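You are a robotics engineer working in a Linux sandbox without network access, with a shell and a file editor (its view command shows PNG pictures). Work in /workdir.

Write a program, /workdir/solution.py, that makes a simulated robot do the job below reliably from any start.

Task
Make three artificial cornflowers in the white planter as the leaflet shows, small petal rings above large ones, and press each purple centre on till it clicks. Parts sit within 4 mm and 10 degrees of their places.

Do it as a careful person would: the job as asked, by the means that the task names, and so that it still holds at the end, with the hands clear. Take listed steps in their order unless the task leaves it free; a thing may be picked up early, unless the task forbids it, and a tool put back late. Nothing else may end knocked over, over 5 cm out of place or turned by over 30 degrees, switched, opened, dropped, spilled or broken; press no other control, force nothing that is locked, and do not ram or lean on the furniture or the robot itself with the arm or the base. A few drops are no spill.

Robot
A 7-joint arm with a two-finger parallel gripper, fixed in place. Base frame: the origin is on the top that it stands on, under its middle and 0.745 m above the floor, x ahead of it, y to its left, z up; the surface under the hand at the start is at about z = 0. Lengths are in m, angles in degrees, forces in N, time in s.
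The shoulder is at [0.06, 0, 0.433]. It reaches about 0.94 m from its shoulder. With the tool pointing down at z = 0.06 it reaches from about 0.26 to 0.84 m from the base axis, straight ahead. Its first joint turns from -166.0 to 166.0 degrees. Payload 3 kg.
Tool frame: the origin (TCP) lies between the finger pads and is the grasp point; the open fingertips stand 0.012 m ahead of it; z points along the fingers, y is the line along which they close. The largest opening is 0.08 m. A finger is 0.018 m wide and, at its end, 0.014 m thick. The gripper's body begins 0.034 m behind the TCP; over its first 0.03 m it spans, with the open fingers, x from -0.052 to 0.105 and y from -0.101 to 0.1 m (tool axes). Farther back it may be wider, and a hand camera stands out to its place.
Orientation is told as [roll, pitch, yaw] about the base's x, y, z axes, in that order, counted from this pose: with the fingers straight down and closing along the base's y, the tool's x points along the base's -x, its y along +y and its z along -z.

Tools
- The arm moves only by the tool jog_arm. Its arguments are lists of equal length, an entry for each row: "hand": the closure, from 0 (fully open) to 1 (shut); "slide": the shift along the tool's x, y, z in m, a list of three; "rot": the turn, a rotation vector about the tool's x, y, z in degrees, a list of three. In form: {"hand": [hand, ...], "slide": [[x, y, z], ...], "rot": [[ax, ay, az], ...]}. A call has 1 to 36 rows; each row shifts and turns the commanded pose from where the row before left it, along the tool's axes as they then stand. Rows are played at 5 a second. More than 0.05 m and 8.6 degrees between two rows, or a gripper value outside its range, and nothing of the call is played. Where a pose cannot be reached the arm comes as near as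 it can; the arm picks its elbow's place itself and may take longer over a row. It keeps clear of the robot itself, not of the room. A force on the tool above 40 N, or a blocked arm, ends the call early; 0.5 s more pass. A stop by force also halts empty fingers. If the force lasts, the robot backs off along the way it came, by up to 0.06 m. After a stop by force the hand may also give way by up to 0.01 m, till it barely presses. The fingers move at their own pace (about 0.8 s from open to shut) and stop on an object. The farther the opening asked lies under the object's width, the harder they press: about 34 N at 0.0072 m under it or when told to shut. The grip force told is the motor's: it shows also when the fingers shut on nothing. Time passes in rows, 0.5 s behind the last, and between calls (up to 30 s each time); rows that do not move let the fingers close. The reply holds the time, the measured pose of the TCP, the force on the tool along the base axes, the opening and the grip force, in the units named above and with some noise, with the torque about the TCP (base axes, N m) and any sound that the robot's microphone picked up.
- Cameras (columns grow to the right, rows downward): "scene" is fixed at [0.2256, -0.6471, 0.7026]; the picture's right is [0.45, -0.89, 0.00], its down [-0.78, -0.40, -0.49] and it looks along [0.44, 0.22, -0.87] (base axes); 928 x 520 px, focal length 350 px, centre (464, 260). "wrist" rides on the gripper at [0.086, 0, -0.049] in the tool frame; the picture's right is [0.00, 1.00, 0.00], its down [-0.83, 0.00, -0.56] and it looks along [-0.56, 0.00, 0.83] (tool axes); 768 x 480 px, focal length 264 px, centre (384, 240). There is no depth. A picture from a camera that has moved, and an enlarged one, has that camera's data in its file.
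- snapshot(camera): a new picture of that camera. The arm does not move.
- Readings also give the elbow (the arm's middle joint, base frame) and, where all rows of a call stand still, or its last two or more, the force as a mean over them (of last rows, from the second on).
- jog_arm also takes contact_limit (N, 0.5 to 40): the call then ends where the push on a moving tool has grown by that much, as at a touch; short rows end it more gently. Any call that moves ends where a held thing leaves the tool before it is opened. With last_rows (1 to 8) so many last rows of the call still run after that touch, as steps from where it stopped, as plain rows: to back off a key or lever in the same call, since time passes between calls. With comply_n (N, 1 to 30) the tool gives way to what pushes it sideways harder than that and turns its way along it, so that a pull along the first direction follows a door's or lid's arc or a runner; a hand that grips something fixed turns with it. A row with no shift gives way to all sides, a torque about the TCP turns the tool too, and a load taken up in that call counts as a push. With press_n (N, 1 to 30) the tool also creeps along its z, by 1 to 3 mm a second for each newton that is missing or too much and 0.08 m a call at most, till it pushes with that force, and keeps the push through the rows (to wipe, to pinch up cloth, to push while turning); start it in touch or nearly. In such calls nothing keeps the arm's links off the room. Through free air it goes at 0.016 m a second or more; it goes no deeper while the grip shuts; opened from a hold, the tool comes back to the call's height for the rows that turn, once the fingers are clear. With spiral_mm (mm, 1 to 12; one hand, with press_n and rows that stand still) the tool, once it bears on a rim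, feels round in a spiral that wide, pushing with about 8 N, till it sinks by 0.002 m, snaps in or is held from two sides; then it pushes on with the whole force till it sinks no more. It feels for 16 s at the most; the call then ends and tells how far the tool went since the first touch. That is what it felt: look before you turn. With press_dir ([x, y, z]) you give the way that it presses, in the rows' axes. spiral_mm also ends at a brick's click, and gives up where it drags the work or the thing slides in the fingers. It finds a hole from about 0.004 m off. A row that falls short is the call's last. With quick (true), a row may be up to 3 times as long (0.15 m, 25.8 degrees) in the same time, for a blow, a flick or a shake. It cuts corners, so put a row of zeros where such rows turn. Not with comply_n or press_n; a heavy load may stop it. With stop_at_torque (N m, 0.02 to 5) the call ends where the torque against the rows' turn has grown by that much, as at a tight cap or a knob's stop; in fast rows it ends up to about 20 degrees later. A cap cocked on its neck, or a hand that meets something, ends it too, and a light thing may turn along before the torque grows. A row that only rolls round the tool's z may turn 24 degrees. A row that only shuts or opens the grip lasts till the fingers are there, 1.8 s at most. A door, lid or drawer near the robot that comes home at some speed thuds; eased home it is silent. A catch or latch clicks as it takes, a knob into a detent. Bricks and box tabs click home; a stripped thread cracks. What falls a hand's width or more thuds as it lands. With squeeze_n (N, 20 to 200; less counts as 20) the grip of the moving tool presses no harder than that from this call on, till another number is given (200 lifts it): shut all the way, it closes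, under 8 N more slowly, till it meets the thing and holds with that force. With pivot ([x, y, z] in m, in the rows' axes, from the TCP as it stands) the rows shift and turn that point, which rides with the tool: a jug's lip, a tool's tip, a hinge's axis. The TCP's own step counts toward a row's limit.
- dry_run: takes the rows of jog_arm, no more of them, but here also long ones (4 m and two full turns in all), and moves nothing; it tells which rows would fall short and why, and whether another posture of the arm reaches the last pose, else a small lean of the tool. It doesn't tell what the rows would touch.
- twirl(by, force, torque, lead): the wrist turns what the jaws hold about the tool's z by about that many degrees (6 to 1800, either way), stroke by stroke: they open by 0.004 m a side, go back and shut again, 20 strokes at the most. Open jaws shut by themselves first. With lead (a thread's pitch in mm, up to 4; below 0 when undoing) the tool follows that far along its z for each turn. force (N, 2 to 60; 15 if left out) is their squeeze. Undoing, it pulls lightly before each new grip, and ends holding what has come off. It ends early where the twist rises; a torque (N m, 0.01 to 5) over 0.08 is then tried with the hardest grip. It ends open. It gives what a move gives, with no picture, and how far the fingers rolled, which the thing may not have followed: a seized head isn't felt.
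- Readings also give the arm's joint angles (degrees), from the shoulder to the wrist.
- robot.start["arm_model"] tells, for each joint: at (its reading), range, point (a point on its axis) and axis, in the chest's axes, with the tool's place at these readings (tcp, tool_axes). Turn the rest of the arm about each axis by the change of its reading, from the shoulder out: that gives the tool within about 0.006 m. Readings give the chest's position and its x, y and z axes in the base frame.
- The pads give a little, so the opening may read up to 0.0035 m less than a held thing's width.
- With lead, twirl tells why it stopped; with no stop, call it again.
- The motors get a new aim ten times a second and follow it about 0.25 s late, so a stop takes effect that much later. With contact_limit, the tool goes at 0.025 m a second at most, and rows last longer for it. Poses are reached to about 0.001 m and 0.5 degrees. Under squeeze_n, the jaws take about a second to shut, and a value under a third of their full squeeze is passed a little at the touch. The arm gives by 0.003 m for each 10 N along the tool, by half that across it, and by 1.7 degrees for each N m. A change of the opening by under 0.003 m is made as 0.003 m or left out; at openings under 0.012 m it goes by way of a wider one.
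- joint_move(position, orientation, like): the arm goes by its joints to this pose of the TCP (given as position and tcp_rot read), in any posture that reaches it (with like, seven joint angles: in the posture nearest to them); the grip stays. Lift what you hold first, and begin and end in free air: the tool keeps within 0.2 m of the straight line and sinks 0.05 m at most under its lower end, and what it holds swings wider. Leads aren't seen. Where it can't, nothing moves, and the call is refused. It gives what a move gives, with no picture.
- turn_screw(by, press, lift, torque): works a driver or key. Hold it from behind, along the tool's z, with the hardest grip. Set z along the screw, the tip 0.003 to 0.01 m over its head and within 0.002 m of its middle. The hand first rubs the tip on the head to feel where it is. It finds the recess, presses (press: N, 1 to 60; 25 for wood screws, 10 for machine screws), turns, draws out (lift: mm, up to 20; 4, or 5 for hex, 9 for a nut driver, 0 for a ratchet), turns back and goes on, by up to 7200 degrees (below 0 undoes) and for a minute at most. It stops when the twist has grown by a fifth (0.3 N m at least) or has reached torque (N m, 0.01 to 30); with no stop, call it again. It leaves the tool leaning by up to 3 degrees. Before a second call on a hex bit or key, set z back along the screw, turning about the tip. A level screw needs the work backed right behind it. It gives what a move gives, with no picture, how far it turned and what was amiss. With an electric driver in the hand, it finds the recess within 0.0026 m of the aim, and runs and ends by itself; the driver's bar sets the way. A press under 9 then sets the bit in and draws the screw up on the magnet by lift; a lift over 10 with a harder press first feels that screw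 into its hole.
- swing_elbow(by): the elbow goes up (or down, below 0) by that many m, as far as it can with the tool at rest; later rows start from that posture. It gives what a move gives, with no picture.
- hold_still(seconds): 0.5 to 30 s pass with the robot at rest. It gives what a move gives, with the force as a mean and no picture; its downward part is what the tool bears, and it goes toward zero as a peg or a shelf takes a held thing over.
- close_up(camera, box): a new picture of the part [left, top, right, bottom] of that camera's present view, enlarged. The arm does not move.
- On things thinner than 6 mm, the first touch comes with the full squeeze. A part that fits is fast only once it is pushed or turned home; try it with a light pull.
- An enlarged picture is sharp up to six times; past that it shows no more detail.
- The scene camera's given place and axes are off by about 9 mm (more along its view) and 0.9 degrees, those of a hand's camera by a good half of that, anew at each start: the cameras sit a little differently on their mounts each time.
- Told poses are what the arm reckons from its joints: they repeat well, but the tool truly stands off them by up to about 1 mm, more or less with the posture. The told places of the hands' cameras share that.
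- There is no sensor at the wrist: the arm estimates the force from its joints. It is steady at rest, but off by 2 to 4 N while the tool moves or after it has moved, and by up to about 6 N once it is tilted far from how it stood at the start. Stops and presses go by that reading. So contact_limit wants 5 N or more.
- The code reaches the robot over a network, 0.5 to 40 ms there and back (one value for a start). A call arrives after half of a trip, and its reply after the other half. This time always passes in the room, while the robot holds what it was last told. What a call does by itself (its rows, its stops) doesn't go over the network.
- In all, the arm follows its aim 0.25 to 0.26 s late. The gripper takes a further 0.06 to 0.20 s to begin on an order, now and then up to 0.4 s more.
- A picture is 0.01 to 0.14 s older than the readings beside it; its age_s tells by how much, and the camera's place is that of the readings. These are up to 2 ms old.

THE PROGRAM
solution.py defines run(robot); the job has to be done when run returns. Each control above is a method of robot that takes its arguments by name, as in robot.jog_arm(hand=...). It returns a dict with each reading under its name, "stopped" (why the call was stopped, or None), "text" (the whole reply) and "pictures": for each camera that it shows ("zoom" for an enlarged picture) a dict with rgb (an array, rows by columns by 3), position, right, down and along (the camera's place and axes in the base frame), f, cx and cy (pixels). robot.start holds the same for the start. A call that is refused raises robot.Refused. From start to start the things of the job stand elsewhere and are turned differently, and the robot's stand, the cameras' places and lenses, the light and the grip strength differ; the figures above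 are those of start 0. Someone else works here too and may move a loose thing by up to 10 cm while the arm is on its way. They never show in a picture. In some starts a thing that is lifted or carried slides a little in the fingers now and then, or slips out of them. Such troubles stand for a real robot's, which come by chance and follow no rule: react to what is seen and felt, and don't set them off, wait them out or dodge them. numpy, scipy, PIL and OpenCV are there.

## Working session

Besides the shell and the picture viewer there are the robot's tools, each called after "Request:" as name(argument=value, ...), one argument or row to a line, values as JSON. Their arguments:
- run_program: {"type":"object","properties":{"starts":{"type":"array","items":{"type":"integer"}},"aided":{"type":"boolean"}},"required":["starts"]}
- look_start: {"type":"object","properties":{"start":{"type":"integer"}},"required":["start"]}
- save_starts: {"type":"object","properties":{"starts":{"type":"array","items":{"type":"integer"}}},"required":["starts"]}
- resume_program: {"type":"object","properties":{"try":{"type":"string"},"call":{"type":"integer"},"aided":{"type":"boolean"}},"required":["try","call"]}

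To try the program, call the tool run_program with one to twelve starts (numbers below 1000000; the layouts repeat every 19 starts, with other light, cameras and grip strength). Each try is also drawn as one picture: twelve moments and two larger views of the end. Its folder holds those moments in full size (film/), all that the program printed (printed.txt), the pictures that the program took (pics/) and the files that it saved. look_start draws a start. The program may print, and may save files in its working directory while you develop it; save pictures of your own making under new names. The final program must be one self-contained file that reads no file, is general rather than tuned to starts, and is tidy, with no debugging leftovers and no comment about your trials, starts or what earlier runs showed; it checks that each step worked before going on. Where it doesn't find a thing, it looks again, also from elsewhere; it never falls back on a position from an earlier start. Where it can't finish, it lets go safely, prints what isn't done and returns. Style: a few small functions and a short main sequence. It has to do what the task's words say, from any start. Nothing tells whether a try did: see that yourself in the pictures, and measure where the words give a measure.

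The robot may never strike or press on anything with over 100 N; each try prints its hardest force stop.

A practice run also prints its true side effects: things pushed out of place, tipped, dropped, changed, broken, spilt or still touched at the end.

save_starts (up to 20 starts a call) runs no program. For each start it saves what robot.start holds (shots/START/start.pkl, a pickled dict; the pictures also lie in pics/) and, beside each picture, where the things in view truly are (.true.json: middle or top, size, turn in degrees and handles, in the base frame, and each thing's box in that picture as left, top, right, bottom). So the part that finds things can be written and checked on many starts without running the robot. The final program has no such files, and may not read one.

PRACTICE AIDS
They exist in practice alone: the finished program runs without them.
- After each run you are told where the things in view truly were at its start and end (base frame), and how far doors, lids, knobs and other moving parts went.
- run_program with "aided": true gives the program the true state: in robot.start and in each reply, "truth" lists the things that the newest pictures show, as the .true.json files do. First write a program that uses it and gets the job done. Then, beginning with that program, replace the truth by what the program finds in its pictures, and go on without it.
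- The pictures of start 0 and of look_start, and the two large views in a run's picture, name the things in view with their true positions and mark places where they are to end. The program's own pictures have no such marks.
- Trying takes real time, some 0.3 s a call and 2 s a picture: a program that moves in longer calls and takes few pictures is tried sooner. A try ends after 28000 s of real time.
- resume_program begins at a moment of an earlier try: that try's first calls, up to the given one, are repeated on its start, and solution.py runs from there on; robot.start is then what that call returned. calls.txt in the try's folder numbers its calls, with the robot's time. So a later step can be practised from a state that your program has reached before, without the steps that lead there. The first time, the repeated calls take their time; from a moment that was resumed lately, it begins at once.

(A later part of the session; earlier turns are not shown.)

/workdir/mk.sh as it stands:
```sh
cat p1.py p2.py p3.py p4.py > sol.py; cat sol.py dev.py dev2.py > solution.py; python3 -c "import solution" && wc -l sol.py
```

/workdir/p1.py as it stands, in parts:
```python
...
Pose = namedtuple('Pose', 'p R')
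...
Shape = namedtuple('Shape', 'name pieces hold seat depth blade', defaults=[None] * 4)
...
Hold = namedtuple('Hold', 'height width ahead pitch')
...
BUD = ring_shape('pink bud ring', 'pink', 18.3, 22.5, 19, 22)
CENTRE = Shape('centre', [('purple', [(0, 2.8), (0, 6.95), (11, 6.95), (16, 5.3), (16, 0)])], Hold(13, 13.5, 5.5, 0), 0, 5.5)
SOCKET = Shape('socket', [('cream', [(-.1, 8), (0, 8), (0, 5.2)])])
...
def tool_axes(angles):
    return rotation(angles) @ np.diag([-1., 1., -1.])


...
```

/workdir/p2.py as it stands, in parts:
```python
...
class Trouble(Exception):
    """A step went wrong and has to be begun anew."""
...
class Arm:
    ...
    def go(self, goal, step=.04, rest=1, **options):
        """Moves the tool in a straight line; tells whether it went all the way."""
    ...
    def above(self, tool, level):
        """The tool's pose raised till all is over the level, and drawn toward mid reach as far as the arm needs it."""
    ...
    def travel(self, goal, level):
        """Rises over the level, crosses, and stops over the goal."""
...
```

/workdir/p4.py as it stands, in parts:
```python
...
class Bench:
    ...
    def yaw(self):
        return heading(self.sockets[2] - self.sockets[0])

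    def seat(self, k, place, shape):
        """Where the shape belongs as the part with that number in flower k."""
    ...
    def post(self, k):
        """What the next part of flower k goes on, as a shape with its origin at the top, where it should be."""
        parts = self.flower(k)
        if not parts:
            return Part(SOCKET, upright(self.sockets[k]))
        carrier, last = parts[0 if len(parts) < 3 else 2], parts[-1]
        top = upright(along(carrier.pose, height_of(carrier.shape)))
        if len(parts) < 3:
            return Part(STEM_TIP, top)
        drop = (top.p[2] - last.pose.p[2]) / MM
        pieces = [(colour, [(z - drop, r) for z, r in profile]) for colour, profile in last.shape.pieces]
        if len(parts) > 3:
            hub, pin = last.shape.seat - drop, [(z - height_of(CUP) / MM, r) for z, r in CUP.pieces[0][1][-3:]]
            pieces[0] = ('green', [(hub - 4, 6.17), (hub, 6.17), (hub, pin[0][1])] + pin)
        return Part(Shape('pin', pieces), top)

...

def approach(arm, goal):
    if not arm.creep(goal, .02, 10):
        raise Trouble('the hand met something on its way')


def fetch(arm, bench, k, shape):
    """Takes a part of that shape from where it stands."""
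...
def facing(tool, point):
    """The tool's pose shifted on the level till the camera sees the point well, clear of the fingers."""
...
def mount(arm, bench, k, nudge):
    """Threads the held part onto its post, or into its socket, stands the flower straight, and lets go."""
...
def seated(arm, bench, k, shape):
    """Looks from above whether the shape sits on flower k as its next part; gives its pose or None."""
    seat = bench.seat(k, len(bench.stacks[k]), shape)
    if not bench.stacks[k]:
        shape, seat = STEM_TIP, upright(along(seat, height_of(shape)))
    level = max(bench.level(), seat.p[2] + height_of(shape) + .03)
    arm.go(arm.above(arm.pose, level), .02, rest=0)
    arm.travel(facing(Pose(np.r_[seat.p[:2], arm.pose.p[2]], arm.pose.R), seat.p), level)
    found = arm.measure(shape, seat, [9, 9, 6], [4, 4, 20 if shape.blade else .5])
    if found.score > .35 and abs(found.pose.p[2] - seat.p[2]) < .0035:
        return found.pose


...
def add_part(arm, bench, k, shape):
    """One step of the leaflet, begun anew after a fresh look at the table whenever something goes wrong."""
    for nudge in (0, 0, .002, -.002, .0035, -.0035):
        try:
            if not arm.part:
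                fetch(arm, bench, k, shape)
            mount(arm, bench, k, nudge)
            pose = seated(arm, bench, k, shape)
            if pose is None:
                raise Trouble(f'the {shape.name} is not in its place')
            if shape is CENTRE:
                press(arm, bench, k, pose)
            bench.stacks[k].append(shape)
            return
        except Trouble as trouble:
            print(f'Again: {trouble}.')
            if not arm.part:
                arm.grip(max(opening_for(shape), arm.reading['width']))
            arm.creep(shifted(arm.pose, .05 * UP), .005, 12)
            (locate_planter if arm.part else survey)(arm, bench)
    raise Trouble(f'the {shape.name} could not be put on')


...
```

```bash
cd /workdir && python3 - <<'E'
s=open('p1.py').read()
s=s.replace("CENTRE = Shape('centre', [('purple', [(0, 2.8), (0, 6.95), (11, 6.95), (16, 5.3), (16, 0)])], Hold(13, 13.5, 5.5, 0), 0, 5.5)",
"CENTRE = Shape('centre', [('purple', [(0, 2.8), (0, 6.95), (13.5, 6.95), (13.5, 6.3)]), ('purple', [(15, 5.6), (17, 5.6), (17, 0)])],\n               Hold(13, 13.5, 5.5, 0), 0, 5.5)")
open('p1.py','w').write(s)
s=open('p4.py').read()
s=s.replace('''    for nudge in (0, 0, .002, -.002, .0035, -.0035):
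        try:
            if not arm.part:
                fetch(arm, bench, k, shape)
            mount(arm, bench, k, nudge)
            pose = seated(arm, bench, k, shape)
            if pose is None:
                raise Trouble(f'the {shape.name} is not in its place')
''','''    for attempt, nudge in enumerate((0, 0, .002, -.002)):
        try:
            pose = seated(arm, bench, k, shape) if attempt and not arm.part else None
            if pose is None:
                if not arm.part:
                    fetch(arm, bench, k, shape)
                mount(arm, bench, k, nudge)
                pose = seated(arm, bench, k, shape)
            if pose is None:
                raise Trouble(f'the {shape.name} is not in its place')
''')
s=s.replace('''    arm.go(arm.above(arm.pose, level), .02, rest=0)
    arm.travel(facing(Pose(np.r_[seat.p[:2], arm.pose.p[2]], arm.pose.R), seat.p), level)
''','''    axes = arm.pose.R if np.linalg.norm(arm.pose.p[:2] - seat.p[:2]) < .03 else tool_axes([0, 0, bench.yaw() + 90])
    arm.travel(facing(arm.above(Pose(seat.p, axes), level), seat.p), level)
''')
s=s.replace("'''","'''").replace('''    if not parts:
        raise Trouble(f'no {shape.name} is to be seen')
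''','''    if not parts:
        raise Lost(f'no {shape.name} is to be seen')
''')
s=s.replace("    except Trouble as trouble:\n        print(f'Not finished","    except (Trouble, Lost) as trouble:\n        print(f'Not finished")
s=s.replace("def approach(","class Lost(Exception):\n    pass\n\n\ndef approach(")
open('p4.py','w').write(s)
E
bash mk.sh
```

```text
857 sol.py
```

Request:
run_program(
  starts=[23,25,26,27,30,31,32,33,34,35],
  aided=true,
)

```text
start 23: the program did not end by itself; ended at 65 s after 61 calls; force stops 0; side effects: none; picture: runs/015_start23/film.png
truly, at the start (base frame, m): flower planter middle [0.418, -0.303, 0.029], turned 7.0 degrees; short flower stem middle [0.13, -0.257, 0.073], turned 2.0 degrees; leaf pair middle [0.077, -0.329, 0.024], turned 10.0 degrees; flower cup middle [0.063, -0.45, 0.033], turned 2.0 degrees; large blue petal ring middle [0.763, -0.242, 0.015], turned 4.0 degrees; small blue petal ring middle [0.631, -0.339, 0.016], turned 4.0 degrees; long flower stem middle [0.203, -0.256, 0.091], turned 2.0 degrees; leaf pair middle [0.189, -0.325, 0.024], turned -4.0 degrees; flower cup middle [0.138, -0.447, 0.033], turned 2.0 degrees; large yellow petal ring middle [0.653, -0.249, 0.015], turned 4.0 degrees; small yellow petal ring middle [0.783, -0.329, 0.016], turned 4.0 degrees; short flower stem middle [0.055, -0.26, 0.073], turned 2.0 degrees; leaf pair middle [0.135, -0.382, 0.024], turned 5.0 degrees; flower cup middle [0.213, -0.444, 0.033], turned 2.0 degrees; pink bud ring middle [0.709, -0.354, 0.02], turned 4.0 degrees; flower centre middle [0.638, -0.433, 0.017], turned 4.0 degrees
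truly, at the end (base frame, m): flower planter middle [0.418, -0.303, 0.029], turned 7.0 degrees; short flower stem middle [0.13, -0.257, 0.073], turned 2.0 degrees; leaf pair middle [0.077, -0.329, 0.024], turned 10.0 degrees; flower cup middle [0.063, -0.45, 0.033], turned 2.0 degrees; large blue petal ring middle [0.763, -0.242, 0.015], turned 4.0 degrees; small blue petal ring middle [0.631, -0.339, 0.016], turned 4.0 degrees; long flower stem middle [0.203, -0.256, 0.091], turned 2.0 degrees; leaf pair middle [0.189, -0.325, 0.024], turned -4.0 degrees; flower cup middle [0.138, -0.447, 0.033], turned 2.0 degrees; large yellow petal ring middle [0.653, -0.249, 0.015], turned 4.0 degrees; small yellow petal ring middle [0.783, -0.329, 0.016], turned 4.0 degrees; short flower stem middle [0.055, -0.26, 0.073], turned 2.0 degrees; leaf pair middle [0.135, -0.382, 0.024], turned 5.0 degrees; flower cup middle [0.213, -0.444, 0.033], turned 2.0 degrees; pink bud ring middle [0.709, -0.354, 0.02], turned 4.0 degrees; flower centre middle [0.638, -0.433, 0.017], turned 4.0 degrees
  planter [[0.327, -0.3128, 0.0554], [0.4179, -0.3016, 0.0556], [0.5088, -0.2903, 0.0558]] [ 0.0017 -0.0002  0.0016  0.0129  0.0045  0.0023]

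start 25: the program ran to its end; ended at 1176 s after 862 calls; force stops 0; side effects: fl heart2 on the floor; picture: runs/015_start25/film.png
truly, at the start (base frame, m): flower planter middle [0.417, -0.308, 0.029], turned 19.0 degrees; short flower stem middle [0.135, -0.23, 0.073], turned 0.0 degrees; leaf pair middle [0.079, -0.299, 0.024], turned 8.0 degrees; flower cup middle [0.059, -0.419, 0.033], turned 0.0 degrees; large blue petal ring middle [0.763, -0.249, 0.015], turned -1.0 degrees; small blue petal ring middle [0.625, -0.336, 0.016], turned -1.0 degrees; long flower stem middle [0.208, -0.233, 0.091], turned 0.0 degrees; leaf pair middle [0.191, -0.3, 0.024], turned -6.0 degrees; flower cup middle [0.134, -0.42, 0.033], turned 0.0 degrees; large yellow petal ring middle [0.653, -0.248, 0.015], turned -1.0 degrees; small yellow petal ring middle [0.777, -0.337, 0.016], turned -1.0 degrees; short flower stem middle [0.06, -0.229, 0.073], turned 0.0 degrees; leaf pair middle [0.134, -0.355, 0.024], turned 3.0 degrees; flower cup middle [0.209, -0.42, 0.033], turned 0.0 degrees; pink bud ring middle [0.701, -0.357, 0.02], turned -1.0 degrees; flower centre middle [0.625, -0.431, 0.017], turned -1.0 degrees
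truly, at the end (base frame, m): flower planter middle [0.417, -0.308, 0.029], turned 19.0 degrees; short flower stem middle [0.33, -0.338, 0.085], turned -11.0 degrees; leaf pair middle [0.33, -0.337, 0.096], turned 43.0 degrees; flower cup middle [0.33, -0.338, 0.162], turned 34.0 degrees; large blue petal ring middle [0.33, -0.339, 0.168], turned -93.0 degrees; small blue petal ring middle [0.33, -0.338, 0.178], turned -173.0 degrees; long flower stem middle [0.417, -0.307, 0.103], turned 8.0 degrees; leaf pair middle [0.417, -0.307, 0.118], turned 4.0 degrees; flower cup middle [0.417, -0.307, 0.197], turned 49.0 degrees; large yellow petal ring middle [0.417, -0.308, 0.203], turned -53.0 degrees; small yellow petal ring middle [0.417, -0.307, 0.213], turned -17.0 degrees; short flower stem middle [0.504, -0.277, 0.085], turned 64.0 degrees; leaf pair middle [0.504, -0.277, 0.096], turned 54.0 degrees; flower cup middle [0.504, -0.277, 0.162], turned 16.0 degrees; pink bud ring middle [0.505, -0.278, 0.173], turned -22.0 degrees; flower centre middle [0.33, -0.338, 0.188], turned -17.0 degrees
, 0.2439] r=[-0.2, -0.5, 0.1] j=[-36, 6, -5, 143, 2, 30, -42] w=0.0005 ['heard: snap', 'stopped in row 14: F']
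== 2 centre t=1089.4
  fit centre [171, 172] at [ 0.7756 -0.4338  0.0095] d=[0.1 0.3 1.5] tilt=0.6 s=0.68 c=0.70
  got 1s t=1120.5 p=[0.7728, -0.4325, 0.0574] r=[-0.3, 24.7, 152.1] j=[-34, 81, 4, 51, -2, 24, -184] w=0.0135 
   ! t=1124.9 p=[0.7188, -0.396, 0.2737] r=[-0.4, 24.6, 107.5] j=[-19, 42, -12, 87, -16, 35, -123] w=0.0 ['heard: thud', 'stopped: the held thing left the tool']
Again: the centre slipped out of the fingers.
   ! t=1126.2 p=[0.7181, -0.3969, 0.2729] r=[-0.4, 24.4, 107.4] j=[-20, 42, -12, 87, -16, 35, -123] w=0.0321 ['heard: thud']
  planter [[0.3304, -0.3391, 0.0535], [0.4175, -0.3089, 0.0535], [0.5048, -0.2786, 0.0535]] [-0.0005 -0.0034 -0.0011 -0.0043  0.0059 -0.0077]
  survey 7s [] [('yellow', 332, [0.872, -0.227, 0.092])]
  fit centre [193, 194] at [ 0.5058 -0.2814  0.1703] d=[-0. -3. -8.] tilt=0.8 s=0.33 c=-0.00
Not finished: no centre is to be seen.

start 26: the program ran to its end; ended at 843 s after 626 calls; force stops 0; side effects: none; picture: runs/015_start26/film.png
truly, at the start (base frame, m): flower planter middle [0.432, -0.325, 0.029], turned -1.0 degrees; short flower stem middle [0.149, -0.218, 0.073], turned 1.0 degrees; leaf pair middle [0.094, -0.289, 0.024], turned 9.0 degrees; flower cup middle [0.076, -0.409, 0.033], turned 1.0 degrees; large blue petal ring middle [0.766, -0.252, 0.015], turned 0.0 degrees; small blue petal ring middle [0.629, -0.34, 0.016], turned 0.0 degrees; long flower stem middle [0.222, -0.22, 0.091], turned 1.0 degrees; leaf pair middle [0.206, -0.288, 0.024], turned -5.0 degrees; flower cup middle [0.151, -0.408, 0.033], turned 1.0 degrees; large yellow petal ring middle [0.656, -0.252, 0.015], turned 0.0 degrees; small yellow petal ring middle [0.781, -0.34, 0.016], turned 0.0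 degrees; short flower stem middle [0.074, -0.219, 0.073], turned 1.0 degrees; leaf pair middle [0.151, -0.343, 0.024], turned 4.0 degrees; flower cup middle [0.226, -0.407, 0.033], turned 1.0 degrees; pink bud ring middle [0.705, -0.36, 0.02], turned 0.0 degrees; flower centre middle [0.63, -0.435, 0.017], turned 0.0 degrees
truly, at the end (base frame, m): flower planter middle [0.432, -0.325, 0.029], turned -1.0 degrees; short flower stem middle [0.34, -0.323, 0.085], turned -38.0 degrees; leaf pair middle [0.34, -0.323, 0.096], turned 23.0 degrees; flower cup middle [0.34, -0.323, 0.162], turned 40.0 degrees; large blue petal ring middle [0.34, -0.323, 0.168], turned -69.0 degrees; small blue petal ring middle [0.629, -0.34, 0.016], turned 0.0 degrees; long flower stem middle [0.432, -0.324, 0.103], turned 11.0 degrees; leaf pair middle [0.431, -0.324, 0.118], turned -51.0 degrees; flower cup middle [0.432, -0.324, 0.197], turned 37.0 degrees; large yellow petal ring middle [0.432, -0.324, 0.203], turned -74.0 degrees; small yellow petal ring middle [0.781, -0.341, 0.016], turned 0.0 degrees; short flower stem middle [0.524, -0.326, 0.085], turned 82.0 degrees; leaf pair middle [0.524, -0.326, 0.096], turned 41.0 degrees; flower cup middle [0.526, -0.326, 0.162], turned 46.0 degrees; pink bud ring middle [0.493, -0.423, 0.012], turned -88.0 degrees; flower centre middle [0.63, -0.435, 0.017], turned 0.0 degrees
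255 -0.327   0.1993] d=[ 0.5  0.2 -0.5] tilt=0.2 s=0.56 c=0.33
  fit pink bud ring [132] at [ 0.5246 -0.3273  0.1645] d=[-0.3 -0.1 -0.5] tilt=1.7 s=0.48 c=0.26
  put 1s t=783.2 p=[0.525, -0.3263, 0.192] r=[-0.3, -0.4, 28.8] j=[-36, 25, 1, 124, 0, 31, -64] w=0.0521 
  fit pink bud ring [133, 134] at [ 0.5162 -0.3317  0.1588] d=[-8.9 -5.  -1.9] tilt=1.7 s=0.34 c=0.20
Again: the pink bud ring is not in its place.
  planter [[0.3411, -0.3239, 0.0538], [0.4331, -0.3256, 0.0541], [0.5254, -0.3274, 0.0542]] [ 0.0009 -0.0011  0.0006 -0.0035 -0.0028 -0.0008]
  survey 10s [('small yellow ring', [0.783, -0.341, 0.008]), ('small blue ring', [0.631, -0.341, 0.008]), ('centre', [0.782, -0.436, 0.008]), ('centre', [0.707, -0.436, 0.007]), ('centre', [0.632, -0.436, 0.008])] [('yellow', 3193, [0.86, -0.248, 0.098]), ('green', 47, [0.539, -0.314, 0.074])]
  fit pink bud ring [155, 156] at [ 0.5238 -0.3355  0.159 ] d=[-1.5 -8.1 -1.7] tilt=0.3 s=0.29 c=0.12
Not finished: no pink bud ring is to be seen.

start 27: the program did not end by itself; ended at 65 s after 61 calls; force stops 0; side effects: none; picture: runs/015_start27/film.png
truly, at the start (base frame, m): flower planter middle [0.408, -0.329, 0.029], turned 3.0 degrees; short flower stem middle [0.135, -0.245, 0.073], turned 0.0 degrees; leaf pair middle [0.079, -0.315, 0.024], turned 8.0 degrees; flower cup middle [0.06, -0.435, 0.033], turned 0.0 degrees; large blue petal ring middle [0.75, -0.233, 0.015], turned -1.0 degrees; small blue petal ring middle [0.613, -0.319, 0.016], turned -1.0 degrees; long flower stem middle [0.208, -0.247, 0.091], turned 0.0 degrees; leaf pair middle [0.191, -0.315, 0.024], turned -6.0 degrees; flower cup middle [0.135, -0.435, 0.033], turned 0.0 degrees; large yellow petal ring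 middle [0.64, -0.232, 0.015], turned -1.0 degrees; small yellow petal ring middle [0.765, -0.321, 0.016], turned -1.0 degrees; short flower stem middle [0.06, -0.245, 0.073], turned 0.0 degrees; leaf pair middle [0.135, -0.37, 0.024], turned 3.0 degrees; flower cup middle [0.21, -0.435, 0.033], turned 0.0 degrees; pink bud ring middle [0.689, -0.341, 0.02], turned -1.0 degrees; flower centre middle [0.612, -0.414, 0.017], turned -1.0 degrees
truly, at the end (base frame, m): flower planter middle [0.408, -0.329, 0.029], turned 3.0 degrees; short flower stem middle [0.135, -0.245, 0.073], turned 0.0 degrees; leaf pair middle [0.079, -0.315, 0.024], turned 8.0 degrees; flower cup middle [0.06, -0.435, 0.033], turned 0.0 degrees; large blue petal ring middle [0.75, -0.233, 0.015], turned -1.0 degrees; small blue petal ring middle [0.613, -0.319, 0.016], turned -1.0 degrees; long flower stem middle [0.208, -0.247, 0.091], turned 0.0 degrees; leaf pair middle [0.191, -0.315, 0.024], turned -6.0 degrees; flower cup middle [0.135, -0.435, 0.033], turned 0.0 degrees; large yellow petal ring middle [0.64, -0.232, 0.015], turned -1.0 degrees; small yellow petal ring middle [0.765, -0.321, 0.016], turned -1.0 degrees; short flower stem middle [0.06, -0.245, 0.073], turned 0.0 degrees; leaf pair middle [0.135, -0.37, 0.024], turned 3.0 degrees; flower cup middle [0.21, -0.435, 0.033], turned 0.0 degrees; pink bud ring middle [0.689, -0.341, 0.02], turned -1.0 degrees; flower centre middle [0.612, -0.414, 0.017], turned -1.0 degrees
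  planter [[0.3156, -0.3342, 0.0548], [0.4075, -0.3297, 0.0549], [0.4994, -0.3252, 0.0547]] [-0.0027 -0.0037 -0.0005 -0.0005  0.0121  0.0079]

start 30: the program ran to its end; ended at 1244 s after 914 calls; force stops 0; side effects: none; picture: runs/015_start30/film.png
truly, at the start (base frame, m): flower planter middle [0.425, -0.323, 0.029], turned 2.0 degrees; short flower stem middle [0.146, -0.26, 0.073], turned 0.0 degrees; leaf pair middle [0.09, -0.33, 0.024], turned 8.0 degrees; flower cup middle [0.071, -0.45, 0.033], turned 0.0 degrees; large blue petal ring middle [0.766, -0.252, 0.015], turned 0.0 degrees; small blue petal ring middle [0.629, -0.34, 0.016], turned 0.0 degrees; long flower stem middle [0.218, -0.262, 0.091], turned 0.0 degrees; leaf pair middle [0.202, -0.33, 0.024], turned -6.0 degrees; flower cup middle [0.146, -0.45, 0.033], turned 0.0 degrees; large yellow petal ring middle [0.656, -0.252, 0.015], turned 0.0 degrees; small yellow petal ring middle [0.781, -0.34, 0.016], turned 0.0 degrees; short flower stem middle [0.071, -0.26, 0.073], turned 0.0 degrees; leaf pair middle [0.146, -0.385, 0.024], turned 3.0 degrees; flower cup middle [0.221, -0.45, 0.033], turned 0.0 degrees; pink bud ring middle [0.705, -0.36, 0.02], turned 0.0 degrees; flower centre middle [0.63, -0.435, 0.017], turned 0.0 degrees
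truly, at the end (base frame, m): flower planter middle [0.425, -0.323, 0.029], turned 2.0 degrees; short flower stem middle [0.332, -0.327, 0.085], turned -28.0 degrees; leaf pair middle [0.332, -0.327, 0.096], turned 28.0 degrees; flower cup middle [0.331, -0.327, 0.162], turned 33.0 degrees; large blue petal ring middle [0.33, -0.328, 0.168], turned -92.0 degrees; small blue petal ring middle [0.329, -0.327, 0.177], turned 140.0 degrees; long flower stem middle [0.425, -0.323, 0.103], turned 6.0 degrees; leaf pair middle [0.424, -0.323, 0.118], turned -12.0 degrees; flower cup middle [0.424, -0.323, 0.197], turned 44.0 degrees; large yellow petal ring middle [0.424, -0.324, 0.203], turned -73.0 degrees; small yellow petal ring middle [0.424, -0.324, 0.213], turned -18.0 degrees; short flower stem middle [0.516, -0.319, 0.085], turned 62.0 degrees; leaf pair middle [0.516, -0.319, 0.096], turned 37.0 degrees; flower cup middle [0.516, -0.319, 0.162], turned 47.0 degrees; pink bud ring middle [0.516, -0.319, 0.173], turned 23.0 degrees; flower centre middle [0.329, -0.327, 0.188], turned -11.0 degrees
0] j=[-28, 82, -6, 50, -27, 21, -127] w=0.0133 
  fit centre [194] at [ 0.5316 -0.3283  0.2635] d=[-0.5 -0.3 -2.4] tilt=1.3 s=0.56 c=0.66
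  fit pin [195, 196] at [ 0.5151 -0.319   0.1872] d=[-0.6  0.8 -0.3] tilt=0.4 s=0.70 c=0.44
  fit centre [197] at [ 0.515  -0.3193  0.1985] d=[-0.5  0.  -0.6] tilt=1.5 s=0.58 c=0.63
  fit centre [198] at [ 0.5148 -0.3194  0.1823] d=[-0.5 -0.   0.4] tilt=1.2 s=0.55 c=0.59
  put 1s t=1207.9 p=[0.5183, -0.3212, 0.2023] r=[0.0, 28.8, -27.7] j=[-32, 36, -2, 99, -2, 74, -6] w=0.0253 
  fit centre [199, 200] at [ 0.515  -0.3188  0.1806] d=[-0.7  1.1  1.3] tilt=1.1 s=0.66 c=0.87
   ! t=1225.8 p=[0.5157, -0.3192, 0.21] r=[-0.3, 0.0, 30.1] j=[-35, 22, 0, 126, 0, 32, -65] w=0.0 ['stopped in row 9: F']
   ! t=1232.1 p=[0.5159, -0.3195, 0.21] r=[0.2, 0.2, 30.1] j=[-35, 22, 0, 126, 0, 33, -65] w=0.0 ['stopped in row 11: F']
   ! t=1239.3 p=[0.5183, -0.3212, 0.2089] r=[-0.5, -0.2, 29.7] j=[-35, 22, 0, 126, 0, 32, -65] w=0.0 ['heard: snap', 'stopped in row 15: F']

start 31: the program did not end by itself; ended at 64 s after 62 calls; force stops 0; side effects: none; picture: runs/015_start31/film.png
truly, at the start (base frame, m): flower planter middle [0.425, -0.345, 0.029], turned 22.0 degrees; short flower stem middle [0.137, -0.241, 0.073], turned -3.0 degrees; leaf pair middle [0.077, -0.308, 0.024], turned 5.0 degrees; flower cup middle [0.052, -0.427, 0.033], turned -3.0 degrees; large blue petal ring middle [0.766, -0.252, 0.015], turned 0.0 degrees; small blue petal ring middle [0.629, -0.34, 0.016], turned 0.0 degrees; long flower stem middle [0.209, -0.247, 0.091], turned -3.0 degrees; leaf pair middle [0.189, -0.314, 0.024], turned -9.0 degrees; flower cup middle [0.127, -0.431, 0.033], turned -3.0 degrees; large yellow petal ring middle [0.656, -0.252, 0.015], turned 0.0 degrees; small yellow petal ring middle [0.781, -0.34, 0.016], turned 0.0 degrees; short flower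 stem middle [0.062, -0.237, 0.073], turned -3.0 degrees; leaf pair middle [0.13, -0.366, 0.024], turned 0.0 degrees; flower cup middle [0.202, -0.435, 0.033], turned -3.0 degrees; pink bud ring middle [0.706, -0.36, 0.02], turned 0.0 degrees; flower centre middle [0.63, -0.435, 0.017], turned 0.0 degrees
truly, at the end (base frame, m): flower planter middle [0.425, -0.345, 0.029], turned 22.0 degrees; short flower stem middle [0.137, -0.241, 0.073], turned -3.0 degrees; leaf pair middle [0.077, -0.308, 0.024], turned 5.0 degrees; flower cup middle [0.052, -0.427, 0.033], turned -3.0 degrees; large blue petal ring middle [0.766, -0.252, 0.015], turned 0.0 degrees; small blue petal ring middle [0.629, -0.34, 0.016], turned 0.0 degrees; long flower stem middle [0.209, -0.247, 0.091], turned -3.0 degrees; leaf pair middle [0.189, -0.314, 0.024], turned -9.0 degrees; flower cup middle [0.127, -0.431, 0.033], turned -3.0 degrees; large yellow petal ring middle [0.656, -0.252, 0.015], turned 0.0 degrees; small yellow petal ring middle [0.781, -0.34, 0.016], turned 0.0 degrees; short flower stem middle [0.062, -0.237, 0.073], turned -3.0 degrees; leaf pair middle [0.13, -0.366, 0.024], turned 0.0 degrees; flower cup middle [0.202, -0.435, 0.033], turned -3.0 degrees; pink bud ring middle [0.706, -0.36, 0.02], turned 0.0 degrees; flower centre middle [0.63, -0.435, 0.017], turned 0.0 degrees
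  planter [[0.3408, -0.3793, 0.0557], [0.4257, -0.345, 0.0556], [0.5106, -0.3107, 0.0554]] [ 0.0074  0.0005  0.0083  0.0017  0.0058 -0.0004]

start 32: the program ran to its end; ended at 1225 s after 888 calls; force stops 0; side effects: none; picture: runs/015_start32/film.png
truly, at the start (base frame, m): flower planter middle [0.418, -0.317, 0.029], turned 5.0 degrees; short flower stem middle [0.14, -0.234, 0.073], turned -1.0 degrees; leaf pair middle [0.084, -0.303, 0.024], turned 7.0 degrees; flower cup middle [0.063, -0.423, 0.033], turned -1.0 degrees; large blue petal ring middle [0.76, -0.242, 0.015], turned 2.0 degrees; small blue petal ring middle [0.625, -0.334, 0.016], turned 2.0 degrees; long flower stem middle [0.213, -0.237, 0.091], turned -1.0 degrees; leaf pair middle [0.196, -0.304, 0.024], turned -7.0 degrees; flower cup middle [0.138, -0.424, 0.033], turned -1.0 degrees; large yellow petal ring middle [0.65, -0.245, 0.015], turned 2.0 degrees; small yellow petal ring middle [0.777, -0.329, 0.016], turned 2.0 degrees; short flower stem middle [0.065, -0.233, 0.073], turned -1.0 degrees; leaf pair middle [0.139, -0.359, 0.024], turned 2.0 degrees; flower cup middle [0.213, -0.425, 0.033], turned -1.0 degrees; pink bud ring middle [0.702, -0.351, 0.02], turned 2.0 degrees; flower centre middle [0.629, -0.428, 0.017], turned 2.0 degrees
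truly, at the end (base frame, m): flower planter middle [0.418, -0.317, 0.029], turned 5.0 degrees; short flower stem middle [0.326, -0.326, 0.085], turned -24.0 degrees; leaf pair middle [0.326, -0.326, 0.096], turned 30.0 degrees; flower cup middle [0.326, -0.328, 0.162], turned 31.0 degrees; large blue petal ring middle [0.325, -0.33, 0.168], turned -105.0 degrees; small blue petal ring middle [0.325, -0.33, 0.177], turned 136.0 degrees; long flower stem middle [0.418, -0.317, 0.103], turned 16.0 degrees; leaf pair middle [0.418, -0.317, 0.118], turned -10.0 degrees; flower cup middle [0.418, -0.317, 0.197], turned 32.0 degrees; large yellow petal ring middle [0.418, -0.318, 0.203], turned -68.0 degrees; small yellow petal ring middle [0.418, -0.317, 0.213], turned -16.0 degrees; short flower stem middle [0.51, -0.309, 0.085], turned 65.0 degrees; leaf pair middle [0.51, -0.309, 0.096], turned 40.0 degrees; flower cup middle [0.511, -0.309, 0.162], turned 46.0 degrees; pink bud ring middle [0.512, -0.309, 0.173], turned 17.0 degrees; flower centre middle [0.325, -0.33, 0.188], turned -6.0 degrees
0564] r=[-0.3, 25.3, 148.7] j=[-31, 80, 1, 53, -2, 22, -178] w=0.0133 
  fit centre [180] at [ 0.5165 -0.3098  0.2677] d=[0.2 0.4 0.6] tilt=1.3 s=0.54 c=0.54
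  fit pin [181, 182] at [ 0.5111 -0.308   0.1876] d=[ 0.1  0.4 -0. ] tilt=0.2 s=0.66 c=0.46
  fit centre [183] at [ 0.5108 -0.3077  0.2002] d=[0.  0.3 0.6] tilt=0.7 s=0.57 c=0.57
  fit centre [184] at [ 0.5111 -0.3076  0.1831] d=[ 0.2  0.1 -0.4] tilt=0.5 s=0.60 c=0.58
  put 1s t=1187.2 p=[0.5138, -0.3108, 0.2001] r=[-0.2, 25.8, -24.8] j=[-33, 33, 0, 105, -4, 68, -6] w=0.0248 
  fit centre [185, 186] at [ 0.5099 -0.3071  0.1817] d=[-0.9  1.3  2.3] tilt=2.2 s=0.67 c=0.89
   ! t=1205.7 p=[0.5114, -0.3081, 0.2105] r=[0.1, -0.4, 45.0] j=[-35, 20, 0, 128, 0, 32, -80] w=0.0 ['stopped in row 10: F']
   ! t=1212.7 p=[0.5112, -0.3077, 0.2105] r=[-0.1, 0.2, 45.0] j=[-34, 20, 0, 128, 0, 32, -79] w=0.0 ['stopped in row 13: F']
   ! t=1220.3 p=[0.5135, -0.3083, 0.2082] r=[-0.2, -0.3, 45.0] j=[-35, 21, 0, 128, 0, 31, -80] w=0.0 ['heard: snap']

start 33: the program ran to its end; ended at 1172 s after 847 calls; force stops 0; side effects: none; picture: runs/015_start33/film.png
truly, at the start (base frame, m): flower planter middle [0.407, -0.297, 0.029], turned 1.0 degrees; short flower stem middle [0.135, -0.245, 0.073], turned 0.0 degrees; leaf pair middle [0.079, -0.315, 0.024], turned 8.0 degrees; flower cup middle [0.06, -0.435, 0.033], turned 0.0 degrees; large blue petal ring middle [0.762, -0.239, 0.015], turned 4.0 degrees; small blue petal ring middle [0.632, -0.337, 0.016], turned 4.0 degrees; long flower stem middle [0.208, -0.248, 0.091], turned 0.0 degrees; leaf pair middle [0.191, -0.315, 0.024], turned -6.0 degrees; flower cup middle [0.135, -0.435, 0.033], turned 0.0 degrees; large yellow petal ring middle [0.652, -0.247, 0.015], turned 4.0 degrees; small yellow petal ring middle [0.783, -0.325, 0.016], turned 4.0 degrees; short flower stem middle [0.06, -0.245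, 0.073], turned 0.0 degrees; leaf pair middle [0.135, -0.37, 0.024], turned 3.0 degrees; flower cup middle [0.21, -0.435, 0.033], turned 0.0 degrees; pink bud ring middle [0.71, -0.351, 0.02], turned 4.0 degrees; flower centre middle [0.64, -0.432, 0.017], turned 4.0 degrees
truly, at the end (base frame, m): flower planter middle [0.407, -0.297, 0.029], turned 1.0 degrees; short flower stem middle [0.315, -0.298, 0.085], turned -29.0 degrees; leaf pair middle [0.315, -0.298, 0.096], turned 26.0 degrees; flower cup middle [0.315, -0.298, 0.162], turned 49.0 degrees; large blue petal ring middle [0.315, -0.299, 0.168], turned -94.0 degrees; small blue petal ring middle [0.315, -0.298, 0.178], turned -162.0 degrees; long flower stem middle [0.407, -0.297, 0.103], turned 8.0 degrees; leaf pair middle [0.407, -0.297, 0.118], turned -14.0 degrees; flower cup middle [0.407, -0.297, 0.197], turned 42.0 degrees; large yellow petal ring middle [0.407, -0.298, 0.203], turned -63.0 degrees; small yellow petal ring middle [0.407, -0.297, 0.213], turned 0.0 degrees; short flower stem middle [0.5, -0.296, 0.085], turned 72.0 degrees; leaf pair middle [0.501, -0.296, 0.096], turned 37.0 degrees; flower cup middle [0.503, -0.297, 0.162], turned 59.0 degrees; pink bud ring middle [0.504, -0.298, 0.173], turned 17.0 degrees; flower centre middle [0.315, -0.298, 0.188], turned 0.0 degrees
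82, 4, 54, -2, 12, -184] w=0.0132 
  fit centre [173] at [ 0.5155 -0.305   0.267 ] d=[ 0.4 -0.2  0.4] tilt=1.0 s=0.58 c=0.58
  fit pin [174, 175] at [ 0.4991 -0.2963  0.1867] d=[-0.2 -0.2 -0.9] tilt=0.3 s=0.72 c=0.49
  fit centre [176] at [ 0.4983 -0.2966  0.199 ] d=[ 0.3 -0.4 -0.2] tilt=0.5 s=0.62 c=0.67
  fit centre [177] at [ 0.4991 -0.2969  0.1824] d=[-0.2  0.   0.1] tilt=0.1 s=0.62 c=0.71
  put 1s t=1135.4 p=[0.5017, -0.2973, 0.1992] r=[-0.3, 33.4, -29.2] j=[-32, 35, -1, 102, -2, 76, -3] w=0.025 
  fit centre [178, 179] at [ 0.5025 -0.2964  0.182 ] d=[ 3.3 -0.3  2.5] tilt=2.3 s=0.70 c=0.87
   ! t=1154.2 p=[0.504, -0.2971, 0.2097] r=[-0.1, -0.2, 30.0] j=[-34, 19, 0, 131, 0, 30, -64] w=0.001 ['stopped in row 11: F']
   ! t=1161.1 p=[0.5043, -0.2966, 0.2095] r=[0.0, -0.1, 30.0] j=[-34, 19, 0, 131, 0, 30, -64] w=0.001 ['stopped in row 13: F']
   ! t=1167.0 p=[0.506, -0.2989, 0.2083] r=[-0.2, -0.1, 30.0] j=[-34, 19, 0, 130, 0, 30, -64] w=0.0009 ['heard: snap', 'stopped in row 17: F']

start 34: the program ran to its end; ended at 1196 s after 848 calls; force stops 0; side effects: none; picture: runs/015_start34/film.png
truly, at the start (base frame, m): flower planter middle [0.425, -0.354, 0.029], turned -6.0 degrees; short flower stem middle [0.135, -0.239, 0.073], turned 0.0 degrees; leaf pair middle [0.08, -0.309, 0.024], turned 8.0 degrees; flower cup middle [0.062, -0.429, 0.033], turned 0.0 degrees; large blue petal ring middle [0.762, -0.248, 0.015], turned 2.0 degrees; small blue petal ring middle [0.629, -0.342, 0.016], turned 2.0 degrees; long flower stem middle [0.208, -0.24, 0.091], turned 0.0 degrees; leaf pair middle [0.192, -0.308, 0.024], turned -6.0 degrees; flower cup middle [0.137, -0.429, 0.033], turned 0.0 degrees; large yellow petal ring middle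 [0.652, -0.253, 0.015], turned 2.0 degrees; small yellow petal ring middle [0.781, -0.336, 0.016], turned 2.0 degrees; short flower stem middle [0.06, -0.239, 0.073], turned 0.0 degrees; leaf pair middle [0.136, -0.364, 0.024], turned 3.0 degrees; flower cup middle [0.212, -0.428, 0.033], turned 0.0 degrees; pink bud ring middle [0.706, -0.359, 0.02], turned 2.0 degrees; flower centre middle [0.634, -0.437, 0.017], turned 2.0 degrees
truly, at the end (base frame, m): flower planter middle [0.425, -0.354, 0.029], turned -6.0 degrees; short flower stem middle [0.333, -0.344, 0.085], turned -37.0 degrees; leaf pair middle [0.333, -0.345, 0.096], turned 19.0 degrees; flower cup middle [0.333, -0.344, 0.162], turned 39.0 degrees; large blue petal ring middle [0.333, -0.345, 0.168], turned -84.0 degrees; small blue petal ring middle [0.333, -0.345, 0.178], turned -177.0 degrees; long flower stem middle [0.425, -0.354, 0.103], turned 24.0 degrees; leaf pair middle [0.425, -0.353, 0.118], turned -21.0 degrees; flower cup middle [0.425, -0.354, 0.197], turned 39.0 degrees; large yellow petal ring middle [0.425, -0.355, 0.203], turned -78.0 degrees; small yellow petal ring middle [0.424, -0.353, 0.213], turned -6.0 degrees; short flower stem middle [0.517, -0.364, 0.085], turned 66.0 degrees; leaf pair middle [0.516, -0.364, 0.096], turned 28.0 degrees; flower cup middle [0.517, -0.365, 0.162], turned 39.0 degrees; pink bud ring middle [0.518, -0.366, 0.173], turned 11.0 degrees; flower centre middle [0.333, -0.344, 0.188], turned 120.0 degrees
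 j=[-29, 82, -4, 51, -27, 19, -132] w=0.0133 
  fit centre [173] at [ 0.5296 -0.3749  0.2652] d=[-0.4 -0.3 -1. ] tilt=1.1 s=0.64 c=0.72
  fit pin [174, 175] at [ 0.5151 -0.364   0.187 ] d=[-0.1 -0.1 -0.4] tilt=0.4 s=0.71 c=0.45
  fit centre [176] at [ 0.5147 -0.3642  0.1994] d=[ 0.1 -0.5  0.4] tilt=1.0 s=0.64 c=0.70
  fit centre [177] at [ 0.515  -0.3639  0.1825] d=[0.1 0.  0.6] tilt=0.8 s=0.66 c=0.73
  put 1s t=1162.0 p=[0.518, -0.3653, 0.2001] r=[0.4, 32.4, -35.9] j=[-37, 43, -2, 87, 0, 82, -2] w=0.0254 
  fit centre [178, 179] at [ 0.5148 -0.364   0.1809] d=[-0.3 -0.2  1.7] tilt=0.9 s=0.68 c=0.88
   ! t=1178.9 p=[0.5157, -0.3646, 0.2094] r=[-0.3, -0.1, 29.9] j=[-39, 25, 0, 120, 0, 34, -68] w=0.0 ['stopped in row 10: F']
   ! t=1185.9 p=[0.5166, -0.3652, 0.2091] r=[-0.3, -0.2, 29.9] j=[-39, 25, 0, 120, 0, 34, -68] w=0.0 ['stopped in row 13: F']
   ! t=1191.8 p=[0.5186, -0.3665, 0.208] r=[-0.6, -0.4, 30.2] j=[-39, 25, 0, 120, 0, 34, -69] w=0.0 ['heard: snap', 'stopped in row 16: F']

start 35: the program ran to its end; ended at 1166 s after 856 calls; force stops 0; side effects: none; picture: runs/015_start35/film.png
truly, at the start (base frame, m): flower planter middle [0.419, -0.351, 0.029], turned 14.0 degrees; short flower stem middle [0.134, -0.234, 0.073], turned -1.0 degrees; leaf pair middle [0.077, -0.303, 0.024], turned 7.0 degrees; flower cup middle [0.055, -0.423, 0.033], turned -1.0 degrees; large blue petal ring middle [0.759, -0.247, 0.015], turned -1.0 degrees; small blue petal ring middle [0.621, -0.333, 0.016], turned -1.0 degrees; long flower stem middle [0.207, -0.239, 0.091], turned -1.0 degrees; leaf pair middle [0.189, -0.306, 0.024], turned -7.0 degrees; flower cup middle [0.13, -0.424, 0.033], turned -1.0 degrees; large yellow petal ring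 middle [0.649, -0.246, 0.015], turned -1.0 degrees; small yellow petal ring middle [0.773, -0.335, 0.016], turned -1.0 degrees; short flower stem middle [0.059, -0.233, 0.073], turned -1.0 degrees; leaf pair middle [0.131, -0.359, 0.024], turned 2.0 degrees; flower cup middle [0.205, -0.426, 0.033], turned -1.0 degrees; pink bud ring middle [0.698, -0.355, 0.02], turned -1.0 degrees; flower centre middle [0.621, -0.428, 0.017], turned -1.0 degrees
truly, at the end (base frame, m): flower planter middle [0.419, -0.351, 0.029], turned 14.0 degrees; short flower stem middle [0.33, -0.373, 0.085], turned -19.0 degrees; leaf pair middle [0.33, -0.373, 0.096], turned 39.0 degrees; flower cup middle [0.329, -0.373, 0.162], turned 26.0 degrees; large blue petal ring middle [0.329, -0.373, 0.168], turned -99.0 degrees; small blue petal ring middle [0.329, -0.373, 0.178], turned -172.0 degrees; long flower stem middle [0.419, -0.351, 0.103], turned 17.0 degrees; leaf pair middle [0.419, -0.351, 0.118], turned -1.0 degrees; flower cup middle [0.419, -0.351, 0.197], turned 26.0 degrees; large yellow petal ring middle [0.419, -0.352, 0.203], turned -72.0 degrees; small yellow petal ring middle [0.419, -0.351, 0.213], turned -18.0 degrees; short flower stem middle [0.509, -0.33, 0.085], turned 73.0 degrees; leaf pair middle [0.509, -0.33, 0.096], turned 49.0 degrees; flower cup middle [0.509, -0.331, 0.162], turned 10.0 degrees; pink bud ring middle [0.51, -0.331, 0.173], turned -35.0 degrees; flower centre middle [0.329, -0.373, 0.188], turned -29.0 degrees
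04 -0.4297  0.0099] d=[1.2 0.3 2.1] tilt=0.7 s=0.68 c=0.70
  got 1s t=1113.5 p=[0.7678, -0.4289, 0.0573] r=[0.1, 24.4, 152.9] j=[-32, 79, 2, 54, 1, 22, -186] w=0.0133 
  fit centre [173] at [ 0.5137 -0.3324  0.2611] d=[ 0.1 -0.3 -5. ] tilt=0.4 s=0.51 c=0.37
  fit pin [174, 175] at [ 0.5085 -0.3289  0.1872] d=[-0.   0.3 -0.3] tilt=0.4 s=0.64 c=0.41
  fit centre [176] at [ 0.5075 -0.3287  0.1998] d=[-0.3  0.3  0.5] tilt=0.9 s=0.49 c=0.40
  fit centre [177] at [ 0.5085 -0.3293  0.1836] d=[-0.2 -0.1  1.7] tilt=0.7 s=0.49 c=0.52
  put 1s t=1137.1 p=[0.5103, -0.3304, 0.2044] r=[0.1, 22.9, -31.4] j=[-34, 32, -2, 105, 0, 65, -4] w=0.0254 
  fit centre [178, 179] at [ 0.5085 -0.3291  0.1811] d=[0.1 0.2 1.9] tilt=1.4 s=0.60 c=0.74
   ! t=1154.1 p=[0.5099, -0.3302, 0.2103] r=[0.0, -0.1, -15.2] j=[-35, 22, -1, 126, 1, 32, -22] w=0.0 ['stopped in row 9: F']
   ! t=1161.0 p=[0.5096, -0.3303, 0.209] r=[-0.1, -0.2, -15.2] j=[-35, 22, -1, 126, 1, 32, -22] w=0.0 ['heard: snap', 'stopped in row 14: F']
```

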